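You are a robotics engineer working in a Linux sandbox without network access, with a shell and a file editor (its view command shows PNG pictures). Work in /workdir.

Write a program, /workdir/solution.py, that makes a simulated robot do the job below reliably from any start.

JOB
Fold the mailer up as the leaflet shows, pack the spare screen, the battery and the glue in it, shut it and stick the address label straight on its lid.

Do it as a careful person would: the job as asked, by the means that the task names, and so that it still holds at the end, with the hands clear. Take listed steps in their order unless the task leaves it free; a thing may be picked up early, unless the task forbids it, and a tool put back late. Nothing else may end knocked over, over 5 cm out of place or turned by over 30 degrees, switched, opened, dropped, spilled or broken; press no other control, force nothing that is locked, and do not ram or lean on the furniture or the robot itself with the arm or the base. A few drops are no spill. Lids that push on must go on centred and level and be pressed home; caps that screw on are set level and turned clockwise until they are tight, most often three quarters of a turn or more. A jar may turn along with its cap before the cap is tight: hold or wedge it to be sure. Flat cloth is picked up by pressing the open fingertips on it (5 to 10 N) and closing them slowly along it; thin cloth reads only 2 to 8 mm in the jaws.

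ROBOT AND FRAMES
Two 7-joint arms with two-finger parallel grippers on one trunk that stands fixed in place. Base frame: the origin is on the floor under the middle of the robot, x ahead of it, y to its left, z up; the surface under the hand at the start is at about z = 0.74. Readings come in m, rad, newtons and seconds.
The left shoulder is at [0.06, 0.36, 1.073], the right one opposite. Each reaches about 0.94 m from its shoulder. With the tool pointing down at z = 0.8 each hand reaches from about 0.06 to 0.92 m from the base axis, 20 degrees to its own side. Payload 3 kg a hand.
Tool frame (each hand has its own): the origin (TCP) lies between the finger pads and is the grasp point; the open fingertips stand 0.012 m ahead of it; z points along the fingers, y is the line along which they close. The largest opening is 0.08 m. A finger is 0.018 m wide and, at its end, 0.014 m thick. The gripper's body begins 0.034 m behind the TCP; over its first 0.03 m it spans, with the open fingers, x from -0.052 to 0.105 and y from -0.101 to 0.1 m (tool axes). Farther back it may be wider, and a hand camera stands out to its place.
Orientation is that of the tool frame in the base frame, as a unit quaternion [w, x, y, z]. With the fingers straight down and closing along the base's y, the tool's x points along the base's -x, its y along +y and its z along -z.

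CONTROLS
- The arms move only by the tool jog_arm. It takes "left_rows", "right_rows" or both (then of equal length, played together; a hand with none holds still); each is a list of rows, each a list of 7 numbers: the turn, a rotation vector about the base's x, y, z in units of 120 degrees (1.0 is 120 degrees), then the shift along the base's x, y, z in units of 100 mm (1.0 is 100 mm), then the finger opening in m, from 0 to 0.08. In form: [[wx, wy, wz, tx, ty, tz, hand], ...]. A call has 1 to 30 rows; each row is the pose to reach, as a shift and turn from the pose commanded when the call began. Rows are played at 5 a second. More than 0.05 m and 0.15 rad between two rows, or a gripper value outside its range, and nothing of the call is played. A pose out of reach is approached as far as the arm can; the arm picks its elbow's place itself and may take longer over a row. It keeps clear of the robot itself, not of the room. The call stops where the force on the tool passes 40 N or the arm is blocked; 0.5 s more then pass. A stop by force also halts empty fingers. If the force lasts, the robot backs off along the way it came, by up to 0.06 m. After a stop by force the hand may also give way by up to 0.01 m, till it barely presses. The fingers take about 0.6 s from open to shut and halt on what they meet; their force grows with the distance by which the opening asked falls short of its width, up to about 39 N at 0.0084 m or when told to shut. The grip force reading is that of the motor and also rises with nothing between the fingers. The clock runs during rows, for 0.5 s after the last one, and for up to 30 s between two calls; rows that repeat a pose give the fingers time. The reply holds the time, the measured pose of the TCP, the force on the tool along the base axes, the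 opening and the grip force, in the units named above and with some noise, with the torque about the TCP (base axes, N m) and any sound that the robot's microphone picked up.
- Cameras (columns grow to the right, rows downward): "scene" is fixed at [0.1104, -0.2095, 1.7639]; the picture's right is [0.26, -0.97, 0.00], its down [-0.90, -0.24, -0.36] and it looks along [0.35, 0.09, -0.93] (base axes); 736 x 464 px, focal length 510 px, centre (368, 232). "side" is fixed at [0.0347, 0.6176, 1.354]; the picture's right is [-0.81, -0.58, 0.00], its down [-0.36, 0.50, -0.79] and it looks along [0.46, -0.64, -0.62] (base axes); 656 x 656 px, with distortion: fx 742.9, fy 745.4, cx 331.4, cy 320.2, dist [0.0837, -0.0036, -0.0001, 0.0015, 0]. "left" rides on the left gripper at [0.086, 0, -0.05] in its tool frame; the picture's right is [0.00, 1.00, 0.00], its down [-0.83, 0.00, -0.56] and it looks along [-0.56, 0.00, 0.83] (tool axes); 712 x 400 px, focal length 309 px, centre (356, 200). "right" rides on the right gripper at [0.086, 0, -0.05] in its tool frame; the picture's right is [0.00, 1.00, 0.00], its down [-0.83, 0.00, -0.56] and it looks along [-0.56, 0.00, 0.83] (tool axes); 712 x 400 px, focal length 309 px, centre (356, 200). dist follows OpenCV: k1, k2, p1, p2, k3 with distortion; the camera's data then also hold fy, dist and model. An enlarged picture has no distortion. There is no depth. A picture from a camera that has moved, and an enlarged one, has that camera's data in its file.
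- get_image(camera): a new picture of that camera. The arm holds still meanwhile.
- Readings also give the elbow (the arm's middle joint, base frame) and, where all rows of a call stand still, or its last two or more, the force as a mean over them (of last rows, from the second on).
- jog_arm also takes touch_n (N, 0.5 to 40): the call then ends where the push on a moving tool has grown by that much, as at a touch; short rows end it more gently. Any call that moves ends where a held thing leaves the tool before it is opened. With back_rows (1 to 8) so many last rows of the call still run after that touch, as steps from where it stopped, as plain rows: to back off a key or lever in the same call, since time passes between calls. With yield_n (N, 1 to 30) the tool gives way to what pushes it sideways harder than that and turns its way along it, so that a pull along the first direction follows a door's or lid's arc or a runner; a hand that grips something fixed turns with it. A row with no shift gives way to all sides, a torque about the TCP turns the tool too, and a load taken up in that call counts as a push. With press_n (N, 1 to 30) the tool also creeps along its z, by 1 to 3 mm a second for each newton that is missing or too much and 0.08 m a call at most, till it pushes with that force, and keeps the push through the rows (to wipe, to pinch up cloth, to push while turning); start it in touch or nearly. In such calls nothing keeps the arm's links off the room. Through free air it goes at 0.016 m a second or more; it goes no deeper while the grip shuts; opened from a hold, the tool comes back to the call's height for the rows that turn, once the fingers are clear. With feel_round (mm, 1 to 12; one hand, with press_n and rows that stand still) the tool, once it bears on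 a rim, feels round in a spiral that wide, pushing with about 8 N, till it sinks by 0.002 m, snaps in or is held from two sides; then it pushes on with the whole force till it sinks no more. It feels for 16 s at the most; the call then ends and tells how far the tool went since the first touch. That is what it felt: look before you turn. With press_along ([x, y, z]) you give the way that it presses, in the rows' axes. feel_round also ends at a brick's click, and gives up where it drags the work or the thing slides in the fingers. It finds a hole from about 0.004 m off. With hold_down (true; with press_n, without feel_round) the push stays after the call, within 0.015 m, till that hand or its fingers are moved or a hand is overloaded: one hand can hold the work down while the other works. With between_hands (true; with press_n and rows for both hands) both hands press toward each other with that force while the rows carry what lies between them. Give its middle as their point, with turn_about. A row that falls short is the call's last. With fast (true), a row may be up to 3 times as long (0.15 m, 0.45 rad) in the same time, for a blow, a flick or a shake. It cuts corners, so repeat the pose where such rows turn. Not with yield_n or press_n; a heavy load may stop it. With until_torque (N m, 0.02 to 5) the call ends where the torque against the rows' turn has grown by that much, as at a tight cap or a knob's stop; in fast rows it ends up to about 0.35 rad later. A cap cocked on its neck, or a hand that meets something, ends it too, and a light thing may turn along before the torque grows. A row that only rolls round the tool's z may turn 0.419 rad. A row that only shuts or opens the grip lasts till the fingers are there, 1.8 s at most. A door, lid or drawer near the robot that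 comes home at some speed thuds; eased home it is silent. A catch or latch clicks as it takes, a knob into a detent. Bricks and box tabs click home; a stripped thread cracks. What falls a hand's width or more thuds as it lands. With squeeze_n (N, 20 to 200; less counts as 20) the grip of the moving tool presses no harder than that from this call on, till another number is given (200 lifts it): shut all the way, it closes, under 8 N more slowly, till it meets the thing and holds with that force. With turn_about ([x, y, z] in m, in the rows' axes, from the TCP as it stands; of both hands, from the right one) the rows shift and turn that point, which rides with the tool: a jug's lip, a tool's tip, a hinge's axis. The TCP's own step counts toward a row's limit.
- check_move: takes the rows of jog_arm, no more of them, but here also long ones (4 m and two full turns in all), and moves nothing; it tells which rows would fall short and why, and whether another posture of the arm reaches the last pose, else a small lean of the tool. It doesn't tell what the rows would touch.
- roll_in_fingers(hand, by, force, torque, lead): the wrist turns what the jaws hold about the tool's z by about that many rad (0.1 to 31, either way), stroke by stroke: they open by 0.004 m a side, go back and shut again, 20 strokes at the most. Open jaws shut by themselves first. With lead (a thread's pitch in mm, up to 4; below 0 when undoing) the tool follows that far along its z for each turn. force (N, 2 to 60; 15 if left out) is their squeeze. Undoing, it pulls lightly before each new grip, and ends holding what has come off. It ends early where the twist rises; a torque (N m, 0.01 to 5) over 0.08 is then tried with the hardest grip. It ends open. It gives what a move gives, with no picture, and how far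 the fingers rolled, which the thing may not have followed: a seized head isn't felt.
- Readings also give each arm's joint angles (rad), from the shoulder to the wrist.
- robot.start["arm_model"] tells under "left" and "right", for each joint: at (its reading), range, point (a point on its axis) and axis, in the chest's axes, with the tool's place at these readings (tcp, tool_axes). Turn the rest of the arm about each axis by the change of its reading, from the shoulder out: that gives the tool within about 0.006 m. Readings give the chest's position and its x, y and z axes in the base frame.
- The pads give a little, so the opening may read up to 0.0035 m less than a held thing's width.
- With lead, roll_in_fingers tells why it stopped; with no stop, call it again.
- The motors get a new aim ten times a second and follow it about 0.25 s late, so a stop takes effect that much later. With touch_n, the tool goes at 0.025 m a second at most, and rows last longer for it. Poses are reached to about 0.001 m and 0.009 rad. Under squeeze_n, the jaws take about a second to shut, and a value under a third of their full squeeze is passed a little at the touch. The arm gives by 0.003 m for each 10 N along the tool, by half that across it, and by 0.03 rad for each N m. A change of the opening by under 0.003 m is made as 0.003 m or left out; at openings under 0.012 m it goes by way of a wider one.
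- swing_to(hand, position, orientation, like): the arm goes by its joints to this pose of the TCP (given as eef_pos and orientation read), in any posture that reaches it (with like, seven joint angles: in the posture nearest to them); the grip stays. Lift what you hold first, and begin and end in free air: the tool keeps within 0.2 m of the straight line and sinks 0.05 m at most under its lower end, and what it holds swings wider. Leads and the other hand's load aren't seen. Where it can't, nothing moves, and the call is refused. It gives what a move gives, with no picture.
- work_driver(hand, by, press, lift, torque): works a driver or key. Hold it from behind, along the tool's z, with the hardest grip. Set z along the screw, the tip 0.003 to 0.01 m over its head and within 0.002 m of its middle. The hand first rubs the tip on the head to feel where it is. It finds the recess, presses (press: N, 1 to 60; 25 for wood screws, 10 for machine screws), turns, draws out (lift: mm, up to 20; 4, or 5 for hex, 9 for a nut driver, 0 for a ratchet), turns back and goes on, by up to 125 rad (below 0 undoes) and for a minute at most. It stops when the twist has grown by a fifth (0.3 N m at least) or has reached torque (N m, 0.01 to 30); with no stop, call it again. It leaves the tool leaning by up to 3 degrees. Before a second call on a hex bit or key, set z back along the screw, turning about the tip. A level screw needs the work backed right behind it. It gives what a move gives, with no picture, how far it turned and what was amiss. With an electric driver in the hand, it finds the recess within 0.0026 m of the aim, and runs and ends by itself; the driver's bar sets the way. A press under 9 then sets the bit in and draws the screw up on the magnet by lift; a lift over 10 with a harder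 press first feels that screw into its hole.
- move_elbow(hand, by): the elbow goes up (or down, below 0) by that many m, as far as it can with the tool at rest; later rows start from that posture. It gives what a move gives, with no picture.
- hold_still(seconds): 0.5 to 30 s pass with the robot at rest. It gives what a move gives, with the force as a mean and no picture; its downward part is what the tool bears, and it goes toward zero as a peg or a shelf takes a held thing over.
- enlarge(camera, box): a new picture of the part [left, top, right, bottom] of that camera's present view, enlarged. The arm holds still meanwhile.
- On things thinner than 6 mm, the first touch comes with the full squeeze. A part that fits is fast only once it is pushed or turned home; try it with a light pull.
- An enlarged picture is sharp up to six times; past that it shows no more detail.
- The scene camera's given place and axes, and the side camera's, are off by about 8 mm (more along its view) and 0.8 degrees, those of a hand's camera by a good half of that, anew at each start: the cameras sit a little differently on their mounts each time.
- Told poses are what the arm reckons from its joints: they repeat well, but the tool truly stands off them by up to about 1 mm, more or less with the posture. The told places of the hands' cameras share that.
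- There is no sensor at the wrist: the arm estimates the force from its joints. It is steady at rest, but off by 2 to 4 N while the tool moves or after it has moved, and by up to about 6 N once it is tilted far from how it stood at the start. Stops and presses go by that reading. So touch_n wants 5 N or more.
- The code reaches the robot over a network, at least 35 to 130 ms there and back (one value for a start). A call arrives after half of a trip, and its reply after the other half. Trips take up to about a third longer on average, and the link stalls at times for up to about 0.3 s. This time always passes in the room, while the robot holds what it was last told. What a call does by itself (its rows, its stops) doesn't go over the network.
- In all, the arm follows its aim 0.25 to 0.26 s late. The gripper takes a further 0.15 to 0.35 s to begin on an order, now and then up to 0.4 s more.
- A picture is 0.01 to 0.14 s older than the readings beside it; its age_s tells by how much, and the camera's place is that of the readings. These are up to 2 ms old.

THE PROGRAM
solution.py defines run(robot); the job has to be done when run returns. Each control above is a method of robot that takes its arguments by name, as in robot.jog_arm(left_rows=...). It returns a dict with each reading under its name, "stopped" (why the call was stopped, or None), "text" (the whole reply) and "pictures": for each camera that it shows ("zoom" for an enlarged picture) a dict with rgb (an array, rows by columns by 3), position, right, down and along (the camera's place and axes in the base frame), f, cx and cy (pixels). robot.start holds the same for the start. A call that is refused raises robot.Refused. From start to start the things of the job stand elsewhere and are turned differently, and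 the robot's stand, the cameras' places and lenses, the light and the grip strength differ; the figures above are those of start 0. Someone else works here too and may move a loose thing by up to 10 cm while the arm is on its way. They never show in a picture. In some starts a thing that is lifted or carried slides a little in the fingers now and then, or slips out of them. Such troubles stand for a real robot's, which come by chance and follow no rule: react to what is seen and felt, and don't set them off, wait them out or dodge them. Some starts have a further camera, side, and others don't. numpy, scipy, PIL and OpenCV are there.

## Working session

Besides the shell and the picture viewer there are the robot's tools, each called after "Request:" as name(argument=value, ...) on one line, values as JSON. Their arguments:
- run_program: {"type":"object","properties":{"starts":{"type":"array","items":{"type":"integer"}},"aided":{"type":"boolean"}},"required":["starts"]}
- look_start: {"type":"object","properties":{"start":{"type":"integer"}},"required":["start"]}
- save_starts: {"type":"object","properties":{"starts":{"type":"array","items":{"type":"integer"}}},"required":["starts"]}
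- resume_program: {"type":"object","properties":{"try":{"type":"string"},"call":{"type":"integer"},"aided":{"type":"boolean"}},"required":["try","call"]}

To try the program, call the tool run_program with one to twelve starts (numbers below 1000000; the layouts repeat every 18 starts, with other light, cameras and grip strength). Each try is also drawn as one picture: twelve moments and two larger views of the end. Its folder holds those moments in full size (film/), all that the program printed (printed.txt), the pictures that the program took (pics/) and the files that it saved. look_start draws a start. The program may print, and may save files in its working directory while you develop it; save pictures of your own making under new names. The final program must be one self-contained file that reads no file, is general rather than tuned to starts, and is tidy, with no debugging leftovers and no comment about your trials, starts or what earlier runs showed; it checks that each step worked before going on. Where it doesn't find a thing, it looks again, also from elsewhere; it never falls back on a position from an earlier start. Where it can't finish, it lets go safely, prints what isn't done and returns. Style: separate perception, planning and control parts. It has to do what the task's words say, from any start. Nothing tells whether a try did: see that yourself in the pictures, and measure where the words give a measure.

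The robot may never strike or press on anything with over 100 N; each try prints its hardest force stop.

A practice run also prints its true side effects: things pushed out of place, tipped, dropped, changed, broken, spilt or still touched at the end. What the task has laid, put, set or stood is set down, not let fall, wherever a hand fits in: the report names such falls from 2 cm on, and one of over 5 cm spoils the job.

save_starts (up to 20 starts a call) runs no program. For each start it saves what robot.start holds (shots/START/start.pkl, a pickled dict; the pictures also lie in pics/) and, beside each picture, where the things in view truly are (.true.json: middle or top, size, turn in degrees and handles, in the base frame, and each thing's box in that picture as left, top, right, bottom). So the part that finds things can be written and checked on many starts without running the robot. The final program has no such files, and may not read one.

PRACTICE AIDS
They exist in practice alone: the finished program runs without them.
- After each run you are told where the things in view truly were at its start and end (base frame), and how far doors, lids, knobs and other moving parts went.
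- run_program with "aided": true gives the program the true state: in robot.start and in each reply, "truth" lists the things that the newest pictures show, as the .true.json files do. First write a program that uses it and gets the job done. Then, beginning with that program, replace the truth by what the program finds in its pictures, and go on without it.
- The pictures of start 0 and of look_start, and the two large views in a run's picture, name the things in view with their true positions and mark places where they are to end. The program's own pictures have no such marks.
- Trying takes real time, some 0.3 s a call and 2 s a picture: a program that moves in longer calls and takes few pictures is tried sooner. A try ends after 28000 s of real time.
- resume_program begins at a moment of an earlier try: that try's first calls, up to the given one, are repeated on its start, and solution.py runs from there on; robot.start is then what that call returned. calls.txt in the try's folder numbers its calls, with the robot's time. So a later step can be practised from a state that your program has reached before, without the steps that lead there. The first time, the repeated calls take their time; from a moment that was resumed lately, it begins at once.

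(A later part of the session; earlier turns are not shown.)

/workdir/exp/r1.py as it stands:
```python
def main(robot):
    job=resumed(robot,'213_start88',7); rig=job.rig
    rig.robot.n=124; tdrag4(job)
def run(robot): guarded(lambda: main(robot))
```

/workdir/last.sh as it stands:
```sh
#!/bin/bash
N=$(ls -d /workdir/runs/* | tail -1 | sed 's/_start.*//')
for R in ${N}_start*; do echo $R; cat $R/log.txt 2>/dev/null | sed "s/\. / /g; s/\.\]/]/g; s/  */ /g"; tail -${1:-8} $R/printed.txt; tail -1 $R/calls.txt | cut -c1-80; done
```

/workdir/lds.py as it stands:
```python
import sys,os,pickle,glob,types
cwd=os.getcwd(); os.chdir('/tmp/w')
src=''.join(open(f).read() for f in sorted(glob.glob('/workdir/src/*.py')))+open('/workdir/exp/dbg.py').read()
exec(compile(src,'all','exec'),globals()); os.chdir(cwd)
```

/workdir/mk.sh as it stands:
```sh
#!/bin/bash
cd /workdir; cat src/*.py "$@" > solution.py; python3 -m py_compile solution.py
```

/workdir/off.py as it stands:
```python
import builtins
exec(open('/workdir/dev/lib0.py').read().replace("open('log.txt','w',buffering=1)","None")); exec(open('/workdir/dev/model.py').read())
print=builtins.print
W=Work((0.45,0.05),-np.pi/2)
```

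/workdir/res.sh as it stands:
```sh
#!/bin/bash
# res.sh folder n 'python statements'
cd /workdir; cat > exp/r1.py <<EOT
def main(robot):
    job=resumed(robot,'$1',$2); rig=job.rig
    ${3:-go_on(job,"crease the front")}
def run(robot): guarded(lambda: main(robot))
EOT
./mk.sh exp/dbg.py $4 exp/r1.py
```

```bash
cd /workdir && cut -c1-300 runs/223_start108/log.txt | head -30; cat exp/plans.py; cat /tmp/pert.py; cat exp/off.py
```

```text
survey [-1.  0. -0.] [-1.  2.  0.] [-1.  0. -0.] [ 1. -0.  0.] [ 1. -1. -0.] places (490, -30, 43) (470, 20, 43)
#7 set_aside battery
#16 set_down battery
#27 set_aside glue
#36 set_down glue
#47 set_aside spare screen
#56 set_down spare screen
#77 look 383,-259,-79 s0.96 err -0,0,-0  |F3 lim(0.04, 'lq4#12')
#77 carry_by_corners
  #79 ['right hand out of reach, approached as far as the arm can: row 3 (row 3: joint 4 at its end (1 is at the shoulder); short by 0.017 m and 0.0 rad)']
#79 withdraw
  #81 ['right hand out of reach, approached as far as the arm can: row 3 (row 3: joint 4 at its end (1 is at the shoulder); short by 0.013 m and 0.0 rad)']
#91 look 382,-259,-79 s0.96 err -1,0,-0  |F3 lim(0.0, 'rq4#78')
#91 carry_by_corners
  #93 ['right hand out of reach, approached as far as the arm can: row 3 (row 3: joint 4 at its end (1 is at the shoulder); short by 0.017 m and 0.0 rad)']
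#93 withdraw
#105 look 383,-259,-79 s0.96 err -0,0,-0  |F3 lim(0.0, 'rq4#92')
#105 carry_by_corners
  #107 ['right hand out of reach, approached as far as the arm can: row 3 (row 3: joint 4 at its end (1 is at the shoulder); short by 0.017 m and 0.0 rad)']
#107 withdraw
#119 look 383,-259,-79 s0.96 err -0,0,-0  |F3 lim(0.0, 'rq4#106')
#119 carry_by_corners
  #121 ['right hand out of reach, approached as far as the arm can: row 3 (row 3: joint 4 at its end (1 is at the shoulder); short by 0.017 m and 0.0 rad)']
#121 withdraw
#133 look 383,-259,-79 s0.96 err -0,0,-0  |F3 lim(0.0, 'rq4#120')
#133 carry_by_corners
  #135 ['right hand out of reach, approached as far as the arm can: row 3 (row 3: joint 4 at its end (1 is at the shoulder); short by 0.017 m and 0.0 rad)']
#135 withdraw
#147 look 382,-259,-79 s0.96 err -1,0,-0  |F3 lim(0.0, 'rq4#134')
#147 carry_by_corners
exec(open('/workdir/exp/off.py').read())
ims=[]
for k in [int(a) for a in sys.argv[1:]] or layouts():
    L=layout(k); t=L.table; c,sq=work_places(t); busy=[c,sq]
    for start, place in ((L.mailer,c),(L.mailer.but(c),sq)):
        shape = start if place is c else Thing(area((-230, 230, -70, 110)), start)
        busy += map(shape.at, plan_route(shape, place, t))
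    I=dict(L.items); chart=t.distance_from(busy)
    for _ in range(5):
        w=[n for n,i in I.items() if t.read(chart,i.outline())<12]
        if not w: break
        n=max(w,key=lambda n:I[n]['y']); I[n]=plan_parking(I[n],STOWAGE[n].offset,[v for j,v in I.items() if j!=n],busy,t)
    m=L.mailer; out=[]
    for _ in range(7):
        if offset_from(m,c)<12: break
        r=plan_route(m,c,t)
        try: g,rr=plan_corner_grip(r,t) or plan_shove(m,c,t); n=len(rr); r=rr if len(g)==1 else r
        except Trouble: out.append('NONE'); break
        P={h:[corner_pose(f,*g[h]) for f in r[:n]] for h in g}
        out.append(f"{'SHOVE' if len(g)==1 else ''}{n}/{len(r)} room{min(hand_room(t,p) for h in g for p in P[h]):.0f} reach{min(reach_margin(h,p) for h in g for p in P[h]):.0f} sup{min(t.support([p.tip]) for h in g for p in P[h]):.0f}"); m=m.at(r[n-1])
    print(k,(c['x'],c['y']),'room',round(t.room(c.outline())),'sup',round(t.support([c.frame.point((-195,0,0))])),(sq['x'],sq['y']),w,out)
    ims.append(draw(t,[(chart<0,(255,0,0)),(L.mailer,(255,200,100)),*[(i,(0,255,0)) for i in I.values()]],k)[::3,::3] if 0 else cv2.resize(draw(t,[(chart<0,(255,0,0)),(L.mailer,(255,200,100)),*[(i,(0,255,0)) for i in I.values()]],k),None,fx=.66,fy=.66,interpolation=cv2.INTER_AREA))
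sheet(ims,4)
exec(open('/workdir/exp/off.py').read())
from multiprocessing import Pool
def f(k):
    L=layout(k); t=L.table; c,sq=work_places(t); rng=np.random.default_rng(k); res=[]
    n=0
    while len(res)<8 and n<200:
        n+=1
        a=rng.uniform(0,360); d=rng.uniform(30,100)*heading(a); base=L.mailer if len(res)<5 else L.mailer.but(c)
        m=base.but(dict(x=base['x']+d[0],y=base['y']+d[1],yaw=base['yaw']+rng.uniform(-15,15)))
        if t.room(m.outline())<3 or t.support([m.frame.point((0,30,0))])<70: continue
        out=''
        for i in range(11):
            if offset_from(m,c)<12: break
            r=plan_route(m,c,t)
            try: g,rr=plan_corner_grip(r,t) or plan_shove(m,c,t)
            except Trouble: out+='X'; break
            out+='s' if len(g)==1 else 'c'; m=m.at(rr[-1])
        res.append(out)
    return k,res
with Pool(os.cpu_count()) as p:
    for r in p.imap(f,layouts()): print(r)
exec(open('/workdir/lds.py').read())
import json
from PIL import Image
def pic(path):
    d=json.load(open(path[:-3]+'json')); d['rgb']=np.array(Image.open(path).convert('RGB')); return d
def load_table(f):
    t=Table.__new__(Table); t.top=TopView([]); d=np.load(f); t.free,t.inward=d['free'].astype(float),d['inward'].astype(float); return t
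def from_pics(folder,k):
    cams={h:Camera() for h in HANDS}; views=[]
    for f in sorted(glob.glob(folder+'/pics/*.png'))[:12]:
        n,h=os.path.basename(f)[:-4].split('_')
        if h in HANDS and 0<int(n)<=7:
            p=pic(f); A=np.c_[p['right'],p['down'],p['along']]@np.linalg.inv(np.c_[(0,1,0),(-.83,0,-.56),(-.56,0,.83)])
            tip=(np.array(p['position'])-TABLE_TOP)*1000-A@vec(86,0,-62); views.append(View(p,cams[h],Pose(tip,A,80)))
    m=find_blank(views); m,_=refine(m,views,dict(x=20,y=20,yaw=5)); items={n:find_item(n,views) for n in ITEM_SIZES}; label=find_label(views)
    t=Table(views,[m,*items.values()],Thing(FEEDER,label))
    os.makedirs(f'/workdir/lay/{k}',exist_ok=True); np.savez_compressed(f'/workdir/lay/{k}/table.npz',free=t.free.astype('f2'),inward=t.inward.astype('f2'))
    pickle.dump(dict(mailer=m,items=items,label=label),open(f'/workdir/lay/{k}/state.pkl','wb'))
def layout(k):
    s=pickle.load(open(f'/workdir/lay/{k}/state.pkl','rb')); s['table']=load_table(f'/workdir/lay/{k}/table.npz'); return types.SimpleNamespace(**s)
def layouts(): return sorted(int(k) for k in os.listdir('/workdir/lay'))
def draw(t,things,tag=''):
    im=np.full(t.free.shape+(3,),(90,120,170),np.uint8); im[t.inward<0]=40; im[t.free<0]=(230,230,230)
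    for th,c in things:
        if isinstance(th,np.ndarray): im[th]=(im[th]*0.6+np.array(c)*0.4); continue
        for p in t.top.cells(th.outline()).round().astype(int):
            if 0<=p[0]<im.shape[0] and 0<=p[1]<im.shape[1]: im[p[0],p[1]]=c
    im=np.ascontiguousarray(im[20:290,60:540][::-1,::-1]); cv2.putText(im,str(tag),(5,20),0,0.7,(255,255,0),2); return im
def sheet(ims,cols=3,f='/tmp/m.png'):
    ims=ims+[ims[0]*0]*(-len(ims)%cols); Image.fromarray(np.vstack([np.hstack(ims[i:i+cols]) for i in range(0,len(ims),cols)])).save(f)
def pic_files(folder):
    calls=[int(l.split()[0]) for l in open(folder+'/calls.txt') if 'get_image' in l]
    fs=[f for f in sorted(glob.glob(folder+'/pics/*.png'),key=lambda f:int(os.path.basename(f).split('_')[0])) if not os.path.basename(f).startswith('000')]
    return dict(zip(calls[::-1],fs[::-1]))
def view_of(f,cams):
    h=os.path.basename(f)[:-4].split('_')[1]
    p=pic(f); A=np.c_[p['right'],p['down'],p['along']]@np.linalg.inv(np.c_[(0,1,0),(-.83,0,-.56),(-.56,0,.83)])
    tip=(np.array(p['position'])-TABLE_TOP)*1000-A@vec(86,0,-62); return View(p,cams[h],Pose(tip,A,80))
def views_at(folder,lo,hi,cams):
    return [view_of(f,cams) for n,f in sorted(pic_files(folder).items()) if lo<=n<=hi]
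def overlay(v,m,c=(255,0,0)):
    im=v.rgb.copy()
    for p in v.project(m.outline()).round().astype(int):
        if v.within(p): im[p[1],p[0]]=c
    return im
def case(folder,n):
    st=pickle.load(open(f'{folder}/state{n}.pkl','rb')); before,choices,T,t=pickle.load(open(f'{folder}/truth{n}.pkl','rb'))
    return st,before,choices,T,t
```

```bash
cd /workdir && ./res.sh 223_start105 226 "stepwise(job); job.fold_back_ear('left'); job.look()" && grep -n "Lfe" runs/22[0-3]_start*/log.txt | grep Lbe | awk '{for(i=1;i<=NF;i++) if($i ~ /^Lfe/) print $i}' | sort | uniq -c | sort -k1nr | head -30; grep -h "Rfe" runs/2[12]*_start*/log.txt | grep "Rbe=[0-9]" | awk '{for(i=1;i<=NF;i++) if($i ~ /^Rfe/) print $i}' | sed 's/.*(//' | sort | uniq -c | sort -k1nr | head -30
```

```text
      4 Lfe=-41(-70)
      3 Lfe=-29(-30)
      2 Lfe=-30(-31)
      2 Lfe=-40(-70)
      2 Lfe=87(90)
      1 Lfe=-28(-30)
      1 Lfe=-29(-32)
      1 Lfe=-30(-30)
      1 Lfe=-30(-32)
      1 Lfe=-31(-32)
      1 Lfe=-41(-72)
      1 Lfe=86(89)
      1 Lfe=86(90)
      1 Lfe=88(90)
      1 Lfe=90(88)
     28 89)
     28 Rfe=89
     16 91)
     15 Rfe=90
      7 90)
      7 92)
      6 -25)
      4 -23)
      4 -28)
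      4 88)
      3 -24)
      3 Rfe=91
      1 -21)
      1 -26)
      1 -27)
```

Request:
resume_program(try="223_start105", call=226, aided=true)

```text
start 105: the program ran to its end; ended at 537 s after 56 calls; force stops 0; side effects: none; picture: runs/224_start105/film.png
truly, at the start (base frame, m): mailer middle [0.611, 0.008, 0.741], turned 71.0 degrees; spare screen middle [0.547, 0.543, 0.748], turned -43.0 degrees; mailer inside top [0.607, 0.01, 0.743], turned 71.0 degrees; battery middle [0.781, 0.216, 0.748], turned -11.0 degrees; glue middle [0.699, 0.396, 0.749], turned -160.0 degrees; address label middle [0.588, -0.315, 0.815], turned -112.0 degrees; mailer left front ear middle [0.651, -0.118, 0.741], turned to -0.0 degrees (shut 90.0, open 0.0); mailer left outer wall middle [0.571, -0.106, 0.741], turned to -0.0 degrees (shut 90.0, open 0.0); mailer left wall top middle [0.559, -0.14, 0.741], turned to -0.0 degrees (shut 90.0, open 0.0); mailer left inner wall middle [0.547, -0.172, 0.741], turned to -0.0 degrees (shut 90.0, open 0.0); mailer front wall middle [0.687, -0.019, 0.741], turned to 0.0 degrees (shut 90.0, open 0.0); mailer left back ear middle [0.5, -0.065, 0.741], turned to 0.0 degrees (shut 90.0, open 0.0); mailer back wall middle [0.534, 0.036, 0.741], turned to -0.0 degrees (shut 90.0, open 0.0); label feeder middle [0.625, -0.33, 0.777], turned -112.0 degrees; mailer left lid wing middle [0.426, -0.033, 0.741], turned to 0.0 degrees (shut 90.0, open 0.0); mailer right front ear middle [0.722, 0.082, 0.741], turned to -0.0 degrees (shut 90.0, open 0.0)
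truly, at the end (base frame, m): mailer middle [0.487, 0.063, 0.742], turned -90.0 degrees; spare screen middle [0.547, 0.543, 0.748], turned -43.0 degrees; mailer inside top [0.491, 0.063, 0.743], turned -90.0 degrees; battery middle [0.701, 0.66, 0.748], turned 0.0 degrees; glue middle [0.74, 0.541, 0.749], turned 0.0 degrees; address label middle [0.588, -0.315, 0.815], turned -112.0 degrees; mailer left lid wing middle [0.562, 0.163, 0.85], turned to 0.1 degrees (shut 90.0, open 0.0); mailer tuck flap middle [0.576, 0.063, 0.925], turned to 11.2 degrees (shut 90.0, open 0.0); mailer left front ear middle [0.423, 0.166, 0.771], turned to -31.0 degrees (shut 90.0, open 0.0); mailer lid middle [0.563, 0.063, 0.851], turned to 0.2 degrees (shut 90.0, open 0.0); mailer left back ear middle [0.522, 0.147, 0.777], turned to 91.1 degrees (shut 90.0, open 0.0); mailer left inner wall middle [0.486, 0.254, 0.742], turned to 0.2 degrees (shut 90.0, open 0.0); mailer left wall top middle [0.486, 0.219, 0.742], turned to -0.2 degrees (shut 90.0, open 0.0); mailer right lid wing middle [0.563, -0.038, 0.85], turned to 0.0 degrees (shut 90.0, open 0.0); mailer left outer wall middle [0.486, 0.184, 0.742], turned to 0.0 degrees (shut 90.0, open 0.0); label feeder middle [0.625, -0.33, 0.777], turned -112.0 degrees
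truly, parts that move: mailer left front ear turns from 90 (shut) to 0 (open) degrees: -0 at the start, -56 to 0.2 on the way, -31 at the end; mailer left outer wall turns from 90 (shut) to 0 (open) degrees: -0 at the start, -0.1 to 0.2 on the way, 0 at the end; mailer left wall top turns from 90 (shut) to 0 (open) degrees: -0 at the start, -0.4 to 0.1 on the way, -0.2 at the end; mailer left inner wall turns from 90 (shut) to 0 (open) degrees: -0 at the start, -0 to 0.3 on the way, 0.2 at the end; mailer front wall turns from 90 (shut) to 0 (open) degrees: 0 at the start, 0 to 147 on the way, 83.2 at the end; mailer left back ear turns from 90 (shut) to 0 (open) degrees: 0 at the start, -40.9 to 154.7 on the way, 91.1 at the end; mailer back wall turns from 90 (shut) to 0 (open) degrees: -0 at the start, -0.1 to 151.3 on the way, 75.8 at the end; mailer left lid wing turns from 90 (shut) to 0 (open) degrees: 0 at the start, 0 to 0.1 on the way, 0.1 at the end
```

```bash
cd /workdir && ./last.sh | cut -c1-220
```

```text
/workdir/runs/224_start105
#227 fold_back_ear left
#228 r[186 -0 112] F~45 B~40 box[-3 -2 1]y0t0 T=11 Rfe=-11 Rbe=-21 B=90 F=87 
#229 r[186 -0 10] F~45 B~40 box[-3 -2 1]y0t0 Rfe=-11 Rbe=-21 B=90 F=87 
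#230 r[186 -0 -2] F~45 B~40 re[-0 1 7]F[-0 -2 18]o59.7g0 box[-3 -2 2]y0t0 Rfe=-11 Rbe=-21 B=90 F=87 
#231 l[193 31 145] F~45 B~40 re[-0 1 7]F[-1 -2 18]o59.7g0 box[-3 -2 2]y0t0 Lbe=-21 Rfe=-11 Rbe=-21 
#232 l[178 31 60] F~45 B~40 re[-0 1 7]F[-1 -2 18]o59.7g0 box[-3 -2 2]y0t0 Lbe=-21 Rfe=-11 Rbe=-21 
#233 l[153 34 18] F~45 B~40 re[-0 1 7]F[-1 -2 19]o59.7g0 box[-3 -2 2]y0t0 Lfe=-11 Lbe=-21 Rbe=-21 
#234 l[123 31 15] F~45 B~40 re[-0 1 7]F[-0 -1 18]o59.7g0 box[-3 -2 2]y0t0 Lfe=-11 Lbe=-21 Rbe=-21 
#235 l[123 31 15] F~45 B~40 re[-0 1 7]F[-1 -1 18]o59.7g0 box[-3 -2 2]y0t0 Lfe=-11 Lbe=-21 Rbe=-21 
#236 l[126 26 15] F~45 B~41 re[-0 1 7]F[-0 -2 18]o59.7g0 box[-3 -2 2]y0t0 Lfe=-11 Lbe=-19 Rbe=-21 
#237 l[128 21 15] F~45 B~43 re[-0 1 7]F[-0 -2 18]o59.7g0 box[-3 -2 2]y0t0 Lfe=-11 Lbe=-13 Rbe=-21 
#238 l[129 15 15] F~45 B~45 re[-0 1 7]F[-0 -2 19]o59.7g0 box[-3 -2 2]y0t0 Lfe=-11 Lbe=-6 Rbe=-21 
#239 l[129 10 15] F~45 B~48 re[-0 1 7]F[-0 -2 18]o59.7g0 box[-3 -2 2]y0t0 Lfe=-11 Rbe=-21 
#240 l[129 4 16] F~45 B~51 re[-0 1 7]F[ 0 -1 18]o59.7g0 box[-3 -2 2]y0t0 Lfe=-11 Lbe=9 Rbe=-21 
#241 l[127 -1 16] F~42 B~55 re[-0 1 7]F[ 0 -2 19]o59.7g0 box[-3 -2 2]y0t0 Lfe=-14 Lbe=18 Rbe=-21 
#242 l[125 -7 16] F~39 B~57 re[-0 1 7]F[-0 -2 18]o59.7g0 box[-3 -2 2]y0t0 Lfe=-18 Lbe=25 Rfe=-11 Rbe=-21 
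#243 l[122 -11 16] F~38 B~60 re[-0 1 7]F[ 0 -2 19]o59.7g0 box[-3 -3 2]y0t1 Lfe=-24 Lbe=34 Rfe=-11 Rbe=-21 
#244 l[119 -16 16] F~34 B~63 re[-0 1 7]F[ 0 -1 18]o59.7g0 box[-3 -3 3]y0t1 Lfe=-33 Lbe=42 Rfe=-11 Rbe=-21 
#245 l[115 -19 16] F~32 B~65 re[-0 1 7]F[ 0 -1 18]o59.7g0 box[-3 -3 3]y0t1 Lfe=-44 Lbe=52 Rfe=-11 Rbe=-21 
#246 l[110 -22 16] F~29 B~69 re[-0 1 7]F[ 0 -2 18]o59.7g0 box[-3 -3 3]y0t1 Lfe=-55 Lbe=63 Rfe=-11 Rbe=-21 
#248 l[117 -17 16] F~32 B~65 re[-0 1 7]F[ 1 -2 18]o59.7g0 box[-3 -3 2]y0t1 Lfe=-40 Lbe=50 Rfe=-11 Rbe=-21 
#249 l[124 -10 16] F~34 B~60 re[-0 1 7]F[ 1 -2 18]o59.7g0 box[-3 -3 2]y0t0 Lfe=-31 Lbe=36 Rfe=-11 Rbe=-21 
#250 l[128 -1 16] F~26 B~60 re[-0 1 7]F[ 1 -2 19]o59.7g0 box[-3 -3 1]y0t0 Lfe=-31 Lbe=36 Rbe=-21 
#251 l[168 -1 36] F~34 B~60 re[-0 1 7]F[ 1 -1 18]o59.7g0 box[-3 -3 2]y0t0 Lfe=-31 Lbe=36 Rfe=-11 Rbe=-21 
#252 l[187 45 40] F~42 B~60 re[-0 1 7]F[-0 -1 18]o59.7g0 box[-3 -3 2]y0t0 Lbe=36 Rfe=-11 Rbe=-21 
#253 l[152 45 25] F~42 B~60 re[-0 1 7]F[ 0 -1 18]o59.7g0 box[-3 -3 2]y0t0 Lbe=36 Rfe=-11 Rbe=-21 
#254 l[137 33 25] F~28 B~60 re[-0 1 7]F[-0 -1 18]o59.7g0 box[-3 -3 2]y0t0 Lfe=-31 Lbe=36 Rbe=-21 
#255 l[124 22 26] F~28 B~64 re[-0 1 7]F[-0 -1 18]o59.7g0 box[-3 -3 2]y0t0 Lfe=-31 Lbe=56 Rbe=-21 
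#256 l[112 16 28] F~30 B~66 re[-0 1 7]F[-0 -1 17]o59.7g0 box[-3 -3 3]y0t1 Lfe=-31 Lbe=76 Rbe=-21 
#257 l[98 14 30] F~30 B~65 re[-0 1 7]F[-0 -1 17]o59.7g0 box[-3 -3 3]y0t1 Lfe=-31 Lbe=97 Rbe=-21 
#258 l[85 14 32] F~32 B~64 re[-0 1 7]F[-0 -1 18]o59.7g0 box[-3 -3 5]y0t2 Lfe=-31 Lbe=122 Rbe=-21 Row=2 B=91 
#259 l[76 19 33] F~32 B~57 re[-0 1 7]F[ 0 -1 18]o59.7g0 box[-3 -3 4]y0t2 Lfe=-31 Lbe=140 Rbe=-21 Row=2 B=87 
#260 l[66 29 33] F~35 B~58 re[-0 1 7]F[ 0 -1 19]o59.7g0 box[-3 -3 3]y0t1 Lfe=-31 Lbe=155 Rfe=-11 B=77 
#262 l[76 19 33] F~28 B~70 re[-0 1 7]F[-0 -1 18]o59.7g0 box[-3 -2 2]y0t0 Lfe=-31 Lbe=132 B=76 F=83 
#263 l[85 14 32] F~34 B~74 re[-0 1 7]F[-0 -1 18]o59.7g0 box[-3 -2 2]y0t0 Lfe=-31 Lbe=116 Rfe=-11 B=76 
#264 l[98 14 30] F~34 B~76 re[-0 1 7]F[-1 -1 17]o59.7g0 box[-3 -2 2]y0t0 Lfe=-31 Lbe=97 Rfe=-11 
#265 l[112 16 28] F~34 B~76 re[-0 1 7]F[ 0 -1 18]o59.7g0 box[-3 -2 2]y0t0 Lfe=-31 Lbe=91 Rfe=-11 
#266 l[124 22 26] F~34 B~76 re[-0 1 7]F[-0 -1 18]o59.7g0 box[-3 -2 2]y0t0 Lfe=-31 Lbe=91 Rfe=-11 
#267 l[162 20 55] F~34 B~76 re[-0 1 7]F[-1 -0 16]o59.7g0 box[-3 -2 2]y0t0 Lfe=-31 Lbe=91 Rfe=-11 
#268 l[202 10 115] F~40 B~27 re[-0 1 7]F[-2 -0 18]o59.7g0 box[-3 -2 2]y0t0 Rfe=-11 Rbe=-20 
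#269 l[202 10 260] r[186 -0 260] F~34 B~54 box[-3 -2 2]y0t0 T=11 Lfe=-31 Lbe=91 Rfe=-11 Rbe=-20 
#270 l[202 10 280] r[186 -0 280] F~34 B~54 box[-3 -2 2]y0t0 T=11 Lfe=-31 Lbe=91 Rfe=-11 Rbe=-20 
#273 l[210 -40 330] r[330 -37 330] F~28 B~76 box[-3 -2 2]y0t0 T=11 Lfe=-31 Lbe=91 
#274 l[176 134 300] r[176 -84 300] F~40 B~54 box[-3 -2 2]y0t0 T=11 Lbe=91 Rfe=-11 Rbe=-20 
#277 l[176 134 300] r[176 -84 300] F~40 B~54 box[-3 -2 2]y0t0 T=11 Lbe=91 Rfe=-11 Rbe=-20 
#278 l[174 -86 300] r[174 136 300] F~28 B~54 box[-3 -2 2]y0t0 T=11 Lfe=-31 Lbe=91 Rbe=-20 
#281 l[175 -84 300] r[174 137 300] F~28 B~54 box[-4 -1 2]y0t0 T=11 Lfe=-31 Lbe=91 Rbe=-20 
#282 l[211 -38 330] r[329 -37 330] F~28 B~76 box[-4 -1 2]y0t0 T=11 Lfe=-31 Lbe=91 
#282 look 488,59,-90 s0.94 err 1,-4,-0 B=76 Lfe=-31(-31) Lbe=97(91) |F19
282 537.3 s jog_arm
```

```bash
cd /workdir && sed -n 226,248p runs/223_start105/calls.txt && ./res.sh 223_start105 226 "traced(job); job.fold_back_ear('left'); job.look()"
```

```text
226 451.5 s jog_arm
227 454.6 s jog_arm
228 456.0 s jog_arm
229 459.2 s jog_arm
230 462.2 s jog_arm
231 474.7 s hold_still
232 476.5 s jog_arm
233 480.3 s jog_arm
234 483.4 s jog_arm
235 499.0 s hold_still
236 502.0 s jog_arm
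237 505.1 s jog_arm
238 507.2 s swing_to
239 508.4 s swing_to
240 511.1 s jog_arm
241 511.2 s get_image
242 511.3 s get_image
243 514.2 s jog_arm
244 514.3 s get_image
245 514.4 s get_image
246 517.3 s jog_arm
247 520.4 s jog_arm
248 521.8 s jog_arm
```

Request:
resume_program(try="223_start105", call=226, aided=true)

```text
start 105: the program ran to its end; ended at 518 s after 21 calls; force stops 0; side effects: none; picture: runs/225_start105/film.png
truly, at the start (base frame, m): mailer middle [0.611, 0.008, 0.741], turned 71.0 degrees; spare screen middle [0.547, 0.543, 0.748], turned -43.0 degrees; mailer inside top [0.607, 0.01, 0.743], turned 71.0 degrees; battery middle [0.781, 0.216, 0.748], turned -11.0 degrees; glue middle [0.699, 0.396, 0.749], turned -160.0 degrees; address label middle [0.588, -0.315, 0.815], turned -112.0 degrees; mailer left front ear middle [0.651, -0.118, 0.741], turned to -0.0 degrees (shut 90.0, open 0.0); mailer left outer wall middle [0.571, -0.106, 0.741], turned to -0.0 degrees (shut 90.0, open 0.0); mailer left wall top middle [0.559, -0.14, 0.741], turned to -0.0 degrees (shut 90.0, open 0.0); mailer left inner wall middle [0.547, -0.172, 0.741], turned to -0.0 degrees (shut 90.0, open 0.0); mailer front wall middle [0.687, -0.019, 0.741], turned to 0.0 degrees (shut 90.0, open 0.0); mailer left back ear middle [0.5, -0.065, 0.741], turned to 0.0 degrees (shut 90.0, open 0.0); mailer back wall middle [0.534, 0.036, 0.741], turned to -0.0 degrees (shut 90.0, open 0.0); label feeder middle [0.625, -0.33, 0.777], turned -112.0 degrees; mailer left lid wing middle [0.426, -0.033, 0.741], turned to 0.0 degrees (shut 90.0, open 0.0); mailer right front ear middle [0.722, 0.082, 0.741], turned to -0.0 degrees (shut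 90.0, open 0.0)
truly, at the end (base frame, m): mailer middle [0.487, 0.063, 0.742], turned -90.0 degrees; spare screen middle [0.547, 0.543, 0.748], turned -43.0 degrees; mailer inside top [0.491, 0.063, 0.743], turned -90.0 degrees; battery middle [0.701, 0.66, 0.748], turned 0.0 degrees; glue middle [0.74, 0.541, 0.749], turned 0.0 degrees; address label middle [0.588, -0.315, 0.815], turned -112.0 degrees; mailer left lid wing middle [0.562, 0.163, 0.85], turned to 0.1 degrees (shut 90.0, open 0.0); mailer tuck flap middle [0.574, 0.063, 0.926], turned to 11.2 degrees (shut 90.0, open 0.0); mailer left front ear middle [0.424, 0.166, 0.771], turned to -30.7 degrees (shut 90.0, open 0.0); mailer lid middle [0.562, 0.063, 0.851], turned to 0.3 degrees (shut 90.0, open 0.0); mailer left back ear middle [0.522, 0.147, 0.777], turned to 90.2 degrees (shut 90.0, open 0.0); mailer left inner wall middle [0.487, 0.254, 0.742], turned to 0.2 degrees (shut 90.0, open 0.0); mailer left wall top middle [0.487, 0.219, 0.742], turned to -0.2 degrees (shut 90.0, open 0.0); mailer right lid wing middle [0.562, -0.038, 0.85], turned to 0.0 degrees (shut 90.0, open 0.0); mailer left outer wall middle [0.487, 0.184, 0.742], turned to 0.0 degrees (shut 90.0, open 0.0); label feeder middle [0.625, -0.33, 0.777], turned -112.0 degrees
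truly, parts that move: mailer left front ear turns from 90 (shut) to 0 (open) degrees: -0 at the start, -55.5 to -0 on the way, -30.7 at the end; mailer left outer wall turns from 90 (shut) to 0 (open) degrees: -0 at the start, -0.2 to 0.1 on the way, 0 at the end; mailer left wall top turns from 90 (shut) to 0 (open) degrees: -0 at the start, -0.3 to -0 on the way, -0.2 at the end; mailer left inner wall turns from 90 (shut) to 0 (open) degrees: -0 at the start, -0 to 0.2 on the way, 0.2 at the end; mailer front wall turns from 90 (shut) to 0 (open) degrees: 0 at the start, 0 to 87.1 on the way, 83.3 at the end; mailer left back ear turns from 90 (shut) to 0 (open) degrees: 0 at the start, -20.6 to 153.8 on the way, 90.2 at the end; mailer back wall turns from 90 (shut) to 0 (open) degrees: -0 at the start, -0 to 90.4 on the way, 77.1 at the end; mailer left lid wing turns from 90 (shut) to 0 (open) degrees: 0 at the start, 0 to 0.1 on the way, 0.1 at the end
```

```bash
cd /workdir && ./last.sh | cut -c1-220
```

```text
/workdir/runs/225_start105
#227 fold_back_ear left
#228 r[186 -0 10] box[-3 -2 1]y0t0 Rfe=-11 Rbe=-21 B=90 F=87 
#229 r[186 -0 -2] re[1 0 7]F[-1 -5 20]o59.4g0 box[-3 -2 2]y0t0 Rfe=-11 Rbe=-21 B=90 F=87 
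#230 l[123 31 15] re[0 0 7]F[-2 -4 19]o59.7g0 box[-3 -2 2]y0t0 Lfe=-11 Lbe=-21 Rfe=-11 
#231 l[110 -22 16] re[1 0 7]F[-1 -4 19]o59.7g0 box[-3 -3 3]y0t1 Lfe=-55 Lbe=62 Rfe=-11 Rbe=-21 
#233 l[168 -1 36] re[1 1 7]F[-0 -4 19]o59.7g0 box[-3 -3 2]y0t0 Lfe=-31 Lbe=35 Rfe=-11 Rbe=-21 
#234 l[152 45 25] re[1 1 7]F[-2 -4 20]o59.7g0 box[-3 -3 2]y0t0 Lbe=35 Rfe=-11 Rbe=-21 
#235 l[66 29 33] re[0 1 7]F[-1 -4 20]o59.7g0 box[-3 -2 2]y0t1 Lfe=-31 Lbe=154 B=78 F=83 
#237 l[202 10 115] re[0 1 7]F[-1 -3 19]o59.7g0 box[-3 -2 2]y0t0 Rfe=-11 Rbe=-21 
#238 l[202 10 280] r[186 -0 280] box[-3 -2 2]y0t0 T=11 Lfe=-31 Lbe=90 Rfe=-11 Rbe=-21 
#241 l[176 134 300] r[176 -84 300] box[-3 -2 2]y0t0 T=11 Lbe=90 Rfe=-11 Rbe=-21 
#244 l[174 -86 300] r[174 136 300] box[-3 -2 2]y0t0 T=11 Lfe=-31 Lbe=90 Rbe=-21 
#247 l[211 -39 330] r[329 -37 330] box[-4 -1 2]y0t0 T=11 Lfe=-31 Lbe=90 
#247 look 488,59,-90 s0.94 err 1,-4,-0 F=92(83) B=77 Lfe=-31(-31) Lbe=96(90) |F20
247 518.3 s jog_arm
```

```bash
cd /workdir && cat src/b_model.py | sed -n 1,118p; sed -n '/^def track/,/^def find_item/p' src/c_perception.py
```

```text
# ======================================================================================================
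# Models of the things
# ======================================================================================================

class Part:
    """An upright prism. A panel of the mailer also hangs from a parent, by a crease through a point along an axis."""

    def __init__(self, corners, height, parent=None, crease=None, axis=None):
        self.corners, self.height = np.array(corners, float), height
        self.parent, self.crease, self.axis = parent, crease, axis
        points, tangents = [], []
        for a, b in zip(self.corners, np.roll(self.corners, -1, axis=0)):
            count = int(norm(b - a) / 6) + 1
            points += [a + (b - a) * (k + 0.5) / count for k in range(count)]
            tangents += [unit(b - a)] * count
        self.edge, self.tangent = np.pad(points, ((0, 0), (0, 1))), np.pad(tangents, ((0, 0), (0, 1)))
        self.solid = np.array([(x, y, z) for z in (0, height) for x, y in self.corners])


CARD = 3.0


def blank_panels():
    def panel(corners, parent, crease, axis, flip=(1, 1)):
        return Part(np.array(corners) * flip, CARD, parent, vec(*crease, CARD / 2), vec(*axis, 0))

    panels = {
        'floor': Part(rectangle(-88, 88, -49, 49), CARD),
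        'front': panel(rectangle(-86.5, 86.5, -113, -49), 'floor', (0, -49), (-1, 0)),
        'back': panel(rectangle(-86.5, 86.5, 49, 114), 'floor', (0, 49), (1, 0)),
        'lid': panel(rectangle(-78.5, 78.5, 114, 208.5), 'back', (0, 114), (1, 0)),
        'tuck': panel([(-73, 208.5), (73, 208.5), (73, 248), (67, 261), (52, 267.5), (-52, 267.5), (-67, 261),
                       (-73, 248)], 'lid', (0, 208.5), (1, 0))}
    ear = [(85, 52.6), (126, 52.6), (130, 57), (130, 97), (106, 112), (85, 113)]
    lining = [(160.1, -47), (222.5, -43), (222.5, -9.5), (225.5, -9.5), (225.5, 9.5), (222.5, 9.5), (222.5, 43),
              (160.1, 47)]
    wing = [(77, 118), (90, 120), (105, 129), (120, 142), (134, 158), (134, 184), (77, 204)]
    for side, s in SIGN.items():
        for name, corners, parent, x, flip_y in (
                ('wall', rectangle(88.4, 153.1, -50.5, 50.5), 'floor', 88.4, 1),
                ('rim', rectangle(153.1, 160.1, -47.5, 47.5), side + ' wall', 153.1, 1),
                ('lining', lining, side + ' rim', 160.1, 1),
                ('front ear', ear, 'front', 85, -1),
                ('back ear', ear, 'back', 85, 1),
                ('wing', wing, 'lid', 77, 1)):
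            panels[f'{side} {name}'] = panel(corners, parent, (x * s, 0), (0, -s), (s, flip_y))
    return panels


class Thing(dict):
    """Where a thing lies: its x, y, yaw and perhaps z, and the angles of its creases under the panels' names."""

    def __init__(self, parts, state):
        super().__init__({name: 0.0 for name, part in parts.items() if part.parent}, **state)
        self.parts = parts

    def but(self, changes):
        return Thing(self.parts, {**self, **changes})

    def at(self, frame):
        return self.but(dict(x=frame.origin[0], y=frame.origin[1], yaw=frame.yaw))

    def moved(self, shift):
        return self.but(dict(x=self['x'] + shift[0], y=self['y'] + shift[1]))

    @property
    def frame(self):
        return Frame(self['x'], self['y'], self['yaw'])

    def placed(self):
        """The axes and the origin of every part, in the world."""
        places = {}
        for name, part in self.parts.items():
            if part.parent is None:
                places[name] = turn(EZ, self['yaw']), vec(self['x'], self['y'], self.get('z', 0))
            else:
                axes, origin = places[part.parent]
                folded = axes @ turn(part.axis, self[name])
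                places[name] = folded, origin + (axes - folded) @ part.crease
        return places

    def spot(self, name, *point):
        axes, origin = self.placed()[name]
        return axes @ vec(*point) + origin

    def solids(self):
        return [self.parts[name].solid @ axes.T + origin for name, (axes, origin) in self.placed().items()]

    def outline(self):
        return np.vstack([self.parts[name].edge @ axes.T + origin for name, (axes, origin) in self.placed().items()])


def block(length, width, height, y=0.0):
    return {'body': Part(rectangle(-length / 2, length / 2, y - width / 2, y + width / 2), height)}


def fingers(hand):
    """The corners of two solids that amply hold the fingers of a hand."""
    corners = np.array([(x, hand.opening / 2 + y, z) for x in (-14, 14) for y, z in ((-4, 4), (19, 4), (-4, -46), (34, -46))])
    return [hand.tip + (corners * (1, side, 1)) @ hand.axes.T for side in (1, -1)]


def side_angles(side, wall, rim, lining):
    return {side + ' wall': wall, side + ' rim': rim, side + ' lining': lining}


# A side wall is locked, or it has sprung back from there, or it has hardly been lifted.
SIDE_STATES = ((90, 90, 90), (43, 25, 45), (70, 60, 60), (20, 15, 35), (2, 5, 60), (2, 5, 20), (0, 0, 8))
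PANELS = blank_panels()
BLANK = Thing(PANELS, dict(x=0.0, y=0.0, yaw=0.0))
ITEM_SIZES = {'spare screen': (132, 58, 16), 'battery': (85, 48, 16), 'glue': (115, 24, 18)}
ITEM_COLOURS = {'spare screen': 'orange', 'battery': 'blue', 'glue': 'pale'}
LABEL = block(60, 85, 0)
LABEL_END = block(60, 25, 0, y=30)
FEEDER_HEIGHT = 75
FEEDER = block(120, 118, FEEDER_HEIGHT, y=40)
def track(mailer, views, choices):
    """Finds the mailer again. Each of the choices lists the ways in which some of its creases may now stand."""
    unsure = {name for options in choices for option in options for name in option}

    def merit(guess):
        solids = guess.solids()
        return (sum((view.cover(solids, 0.5) * view.evidence).sum() for view in views)
                - 0.2 * sum(abs(guess[name] - mailer[name]) for name in unsure))

    def shifts(guess, step):
        return [guess.but({key: guess[key] + way * step * scale}) for way in (1, -1)
                for key, scale in (('x', 1), ('y', 1), ('yaw', 0.4))]

    for best in [mailer] + shifts(mailer, 110):
        for steps in ((32, 16, 8, 4), (8, 4)):
            for step in steps:
                while (near := max([best] + shifts(best, step), key=merit)) is not best:
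                    best = near
            for options in choices:
                best = max([best, *map(best.but, options)], key=merit)
        doubt = {name: 4 if name in unsure else 1.5 for name, part in PANELS.items()
                 if part.parent and (name in unsure or abs(best[name]) > 3)}
        best, _ = refine(best, views, dict(doubt, x=10, y=10, yaw=3), reaches=(8, 5, 3, 3))
        if filling(best, views, 'card') > 0.6 and filling(best, views, 'table') < 0.04:
            return best
    return None


def surprises(mailer):
    """The ways in which the large panels may have been knocked about."""
    return [[{name: mailer[name] + change} for change in range(-75, 76, 15)]
            for name in ('back', 'lid', 'tuck', 'front', 'left wing', 'right wing')]


def find_item(name, views, table=None, near=None, least=0.55):
```

```bash
cd /workdir && cat exp/sub.py && cat src/a_geometry.py | sed -n 1,115p
```

```text
def sub(f,a,b):
    s=open(f).read(); assert s.count(a)==1,(f,a[:60],s.count(a)); open(f,'w').write(s.replace(a,b))
def between(f,a,b,new):
    s=open(f).read(); assert s.count(a)==1,(f,a,s.count(a)); i=s.index(a); j=s.index(b,i) if b else len(s); open(f,'w').write(s[:i]+new+s[j:])
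J='/workdir/src/f_job.py'; P='/workdir/src/c_perception.py'; L='/workdir/src/d1_layout.py'; Q='/workdir/src/d2_poses.py'; R='/workdir/src/e_rig.py'; M='/workdir/src/b_model.py'; G='/workdir/src/a_geometry.py'; D='/workdir/exp/dbg.py'
"""Folds a mailer from its flat blank, packs it, shuts it and sticks the address label on its lid.

Lengths are in mm and angles in degrees. The world frame is the robot's base frame, raised to the table top.
The mailer's frame lies in the middle of its floor, with x toward its right wall and y toward its back wall.
"""
import contextlib
import itertools
import re
from collections import namedtuple
from functools import partial

import cv2
import numpy as np
from scipy import ndimage, stats
from scipy.spatial.transform import Rotation

# ======================================================================================================
# Geometry
# ======================================================================================================

EX, EY, EZ = np.eye(3)
TABLE_TOP = np.array([0.0, 0.0, 0.74])
HANDS = ('left', 'right')
OTHER = {'left': 'right', 'right': 'left'}
SIGN = {'left': -1, 'right': 1}


class Trouble(Exception):
    """A step has gone wrong."""


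def vec(*values):
    return np.array(values, float)


def sin(angle):
    return np.sin(np.radians(angle))


def cos(angle):
    return np.cos(np.radians(angle))


def norm(v):
    return float(np.linalg.norm(v))


def unit(v):
    return np.asarray(v, float) / norm(v)


def wrap(angle, period=360):
    return (angle + period / 2) % period - period / 2


def turn(axis, angle=1.0):
    """The rotation by angle * |axis| about axis."""
    return cv2.Rodrigues(np.radians(angle * np.asarray(axis, float)))[0]


def turn_between(a, b):
    """The rotation vector that takes the axes a to the axes b."""
    return np.degrees(Rotation.from_matrix(b @ a.T).as_rotvec())


def heading(angle):
    return vec(cos(angle), sin(angle), 0)


def lean(toward, angle):
    return EZ * cos(angle) + unit(toward) * sin(angle)


def rectangle(x0, x1, y0, y1):
    return [(x0, y0), (x1, y0), (x1, y1), (x0, y1)]


class Pose(namedtuple('Pose', 'tip axes opening')):
    """A hand in the world: the point between its fingertips, its tool axes and its opening."""

    def moved(self, shift):
        return self._replace(tip=self.tip + shift)

    def opened(self, opening):
        return self._replace(opening=opening)


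class Frame:
    """An upright frame on the table. Mirrored in x, it lets one routine serve either side of the mailer."""

    def __init__(self, x=0.0, y=0.0, yaw=0.0, mirror=1):
        self.origin, self.yaw = vec(x, y, 0), yaw
        self.axes = turn(EZ, yaw) @ np.diag([mirror, 1.0, 1.0])

    def side(self, hand):
        return Frame(*self.origin[:2], self.yaw, SIGN[hand])

    def point(self, p):
        return np.asarray(p, float) @ self.axes.T + self.origin

    def local(self, p):
        return (np.asarray(p, float) - self.origin) @ self.axes

    def pose(self, tip, up, camera, opening):
        """up leads from the fingertips to the wrist, camera to the side on which the hand's camera rides."""
        z = -self.axes @ unit(up)
        x = self.axes @ camera
        x = unit(x - z * (x @ z))
        return Pose(self.point(tip), np.c_[x, np.cross(z, x), z], opening)

    def shift(self, pose, *by):
        return pose.moved(self.axes @ vec(*by))


WORLD = Frame()
```

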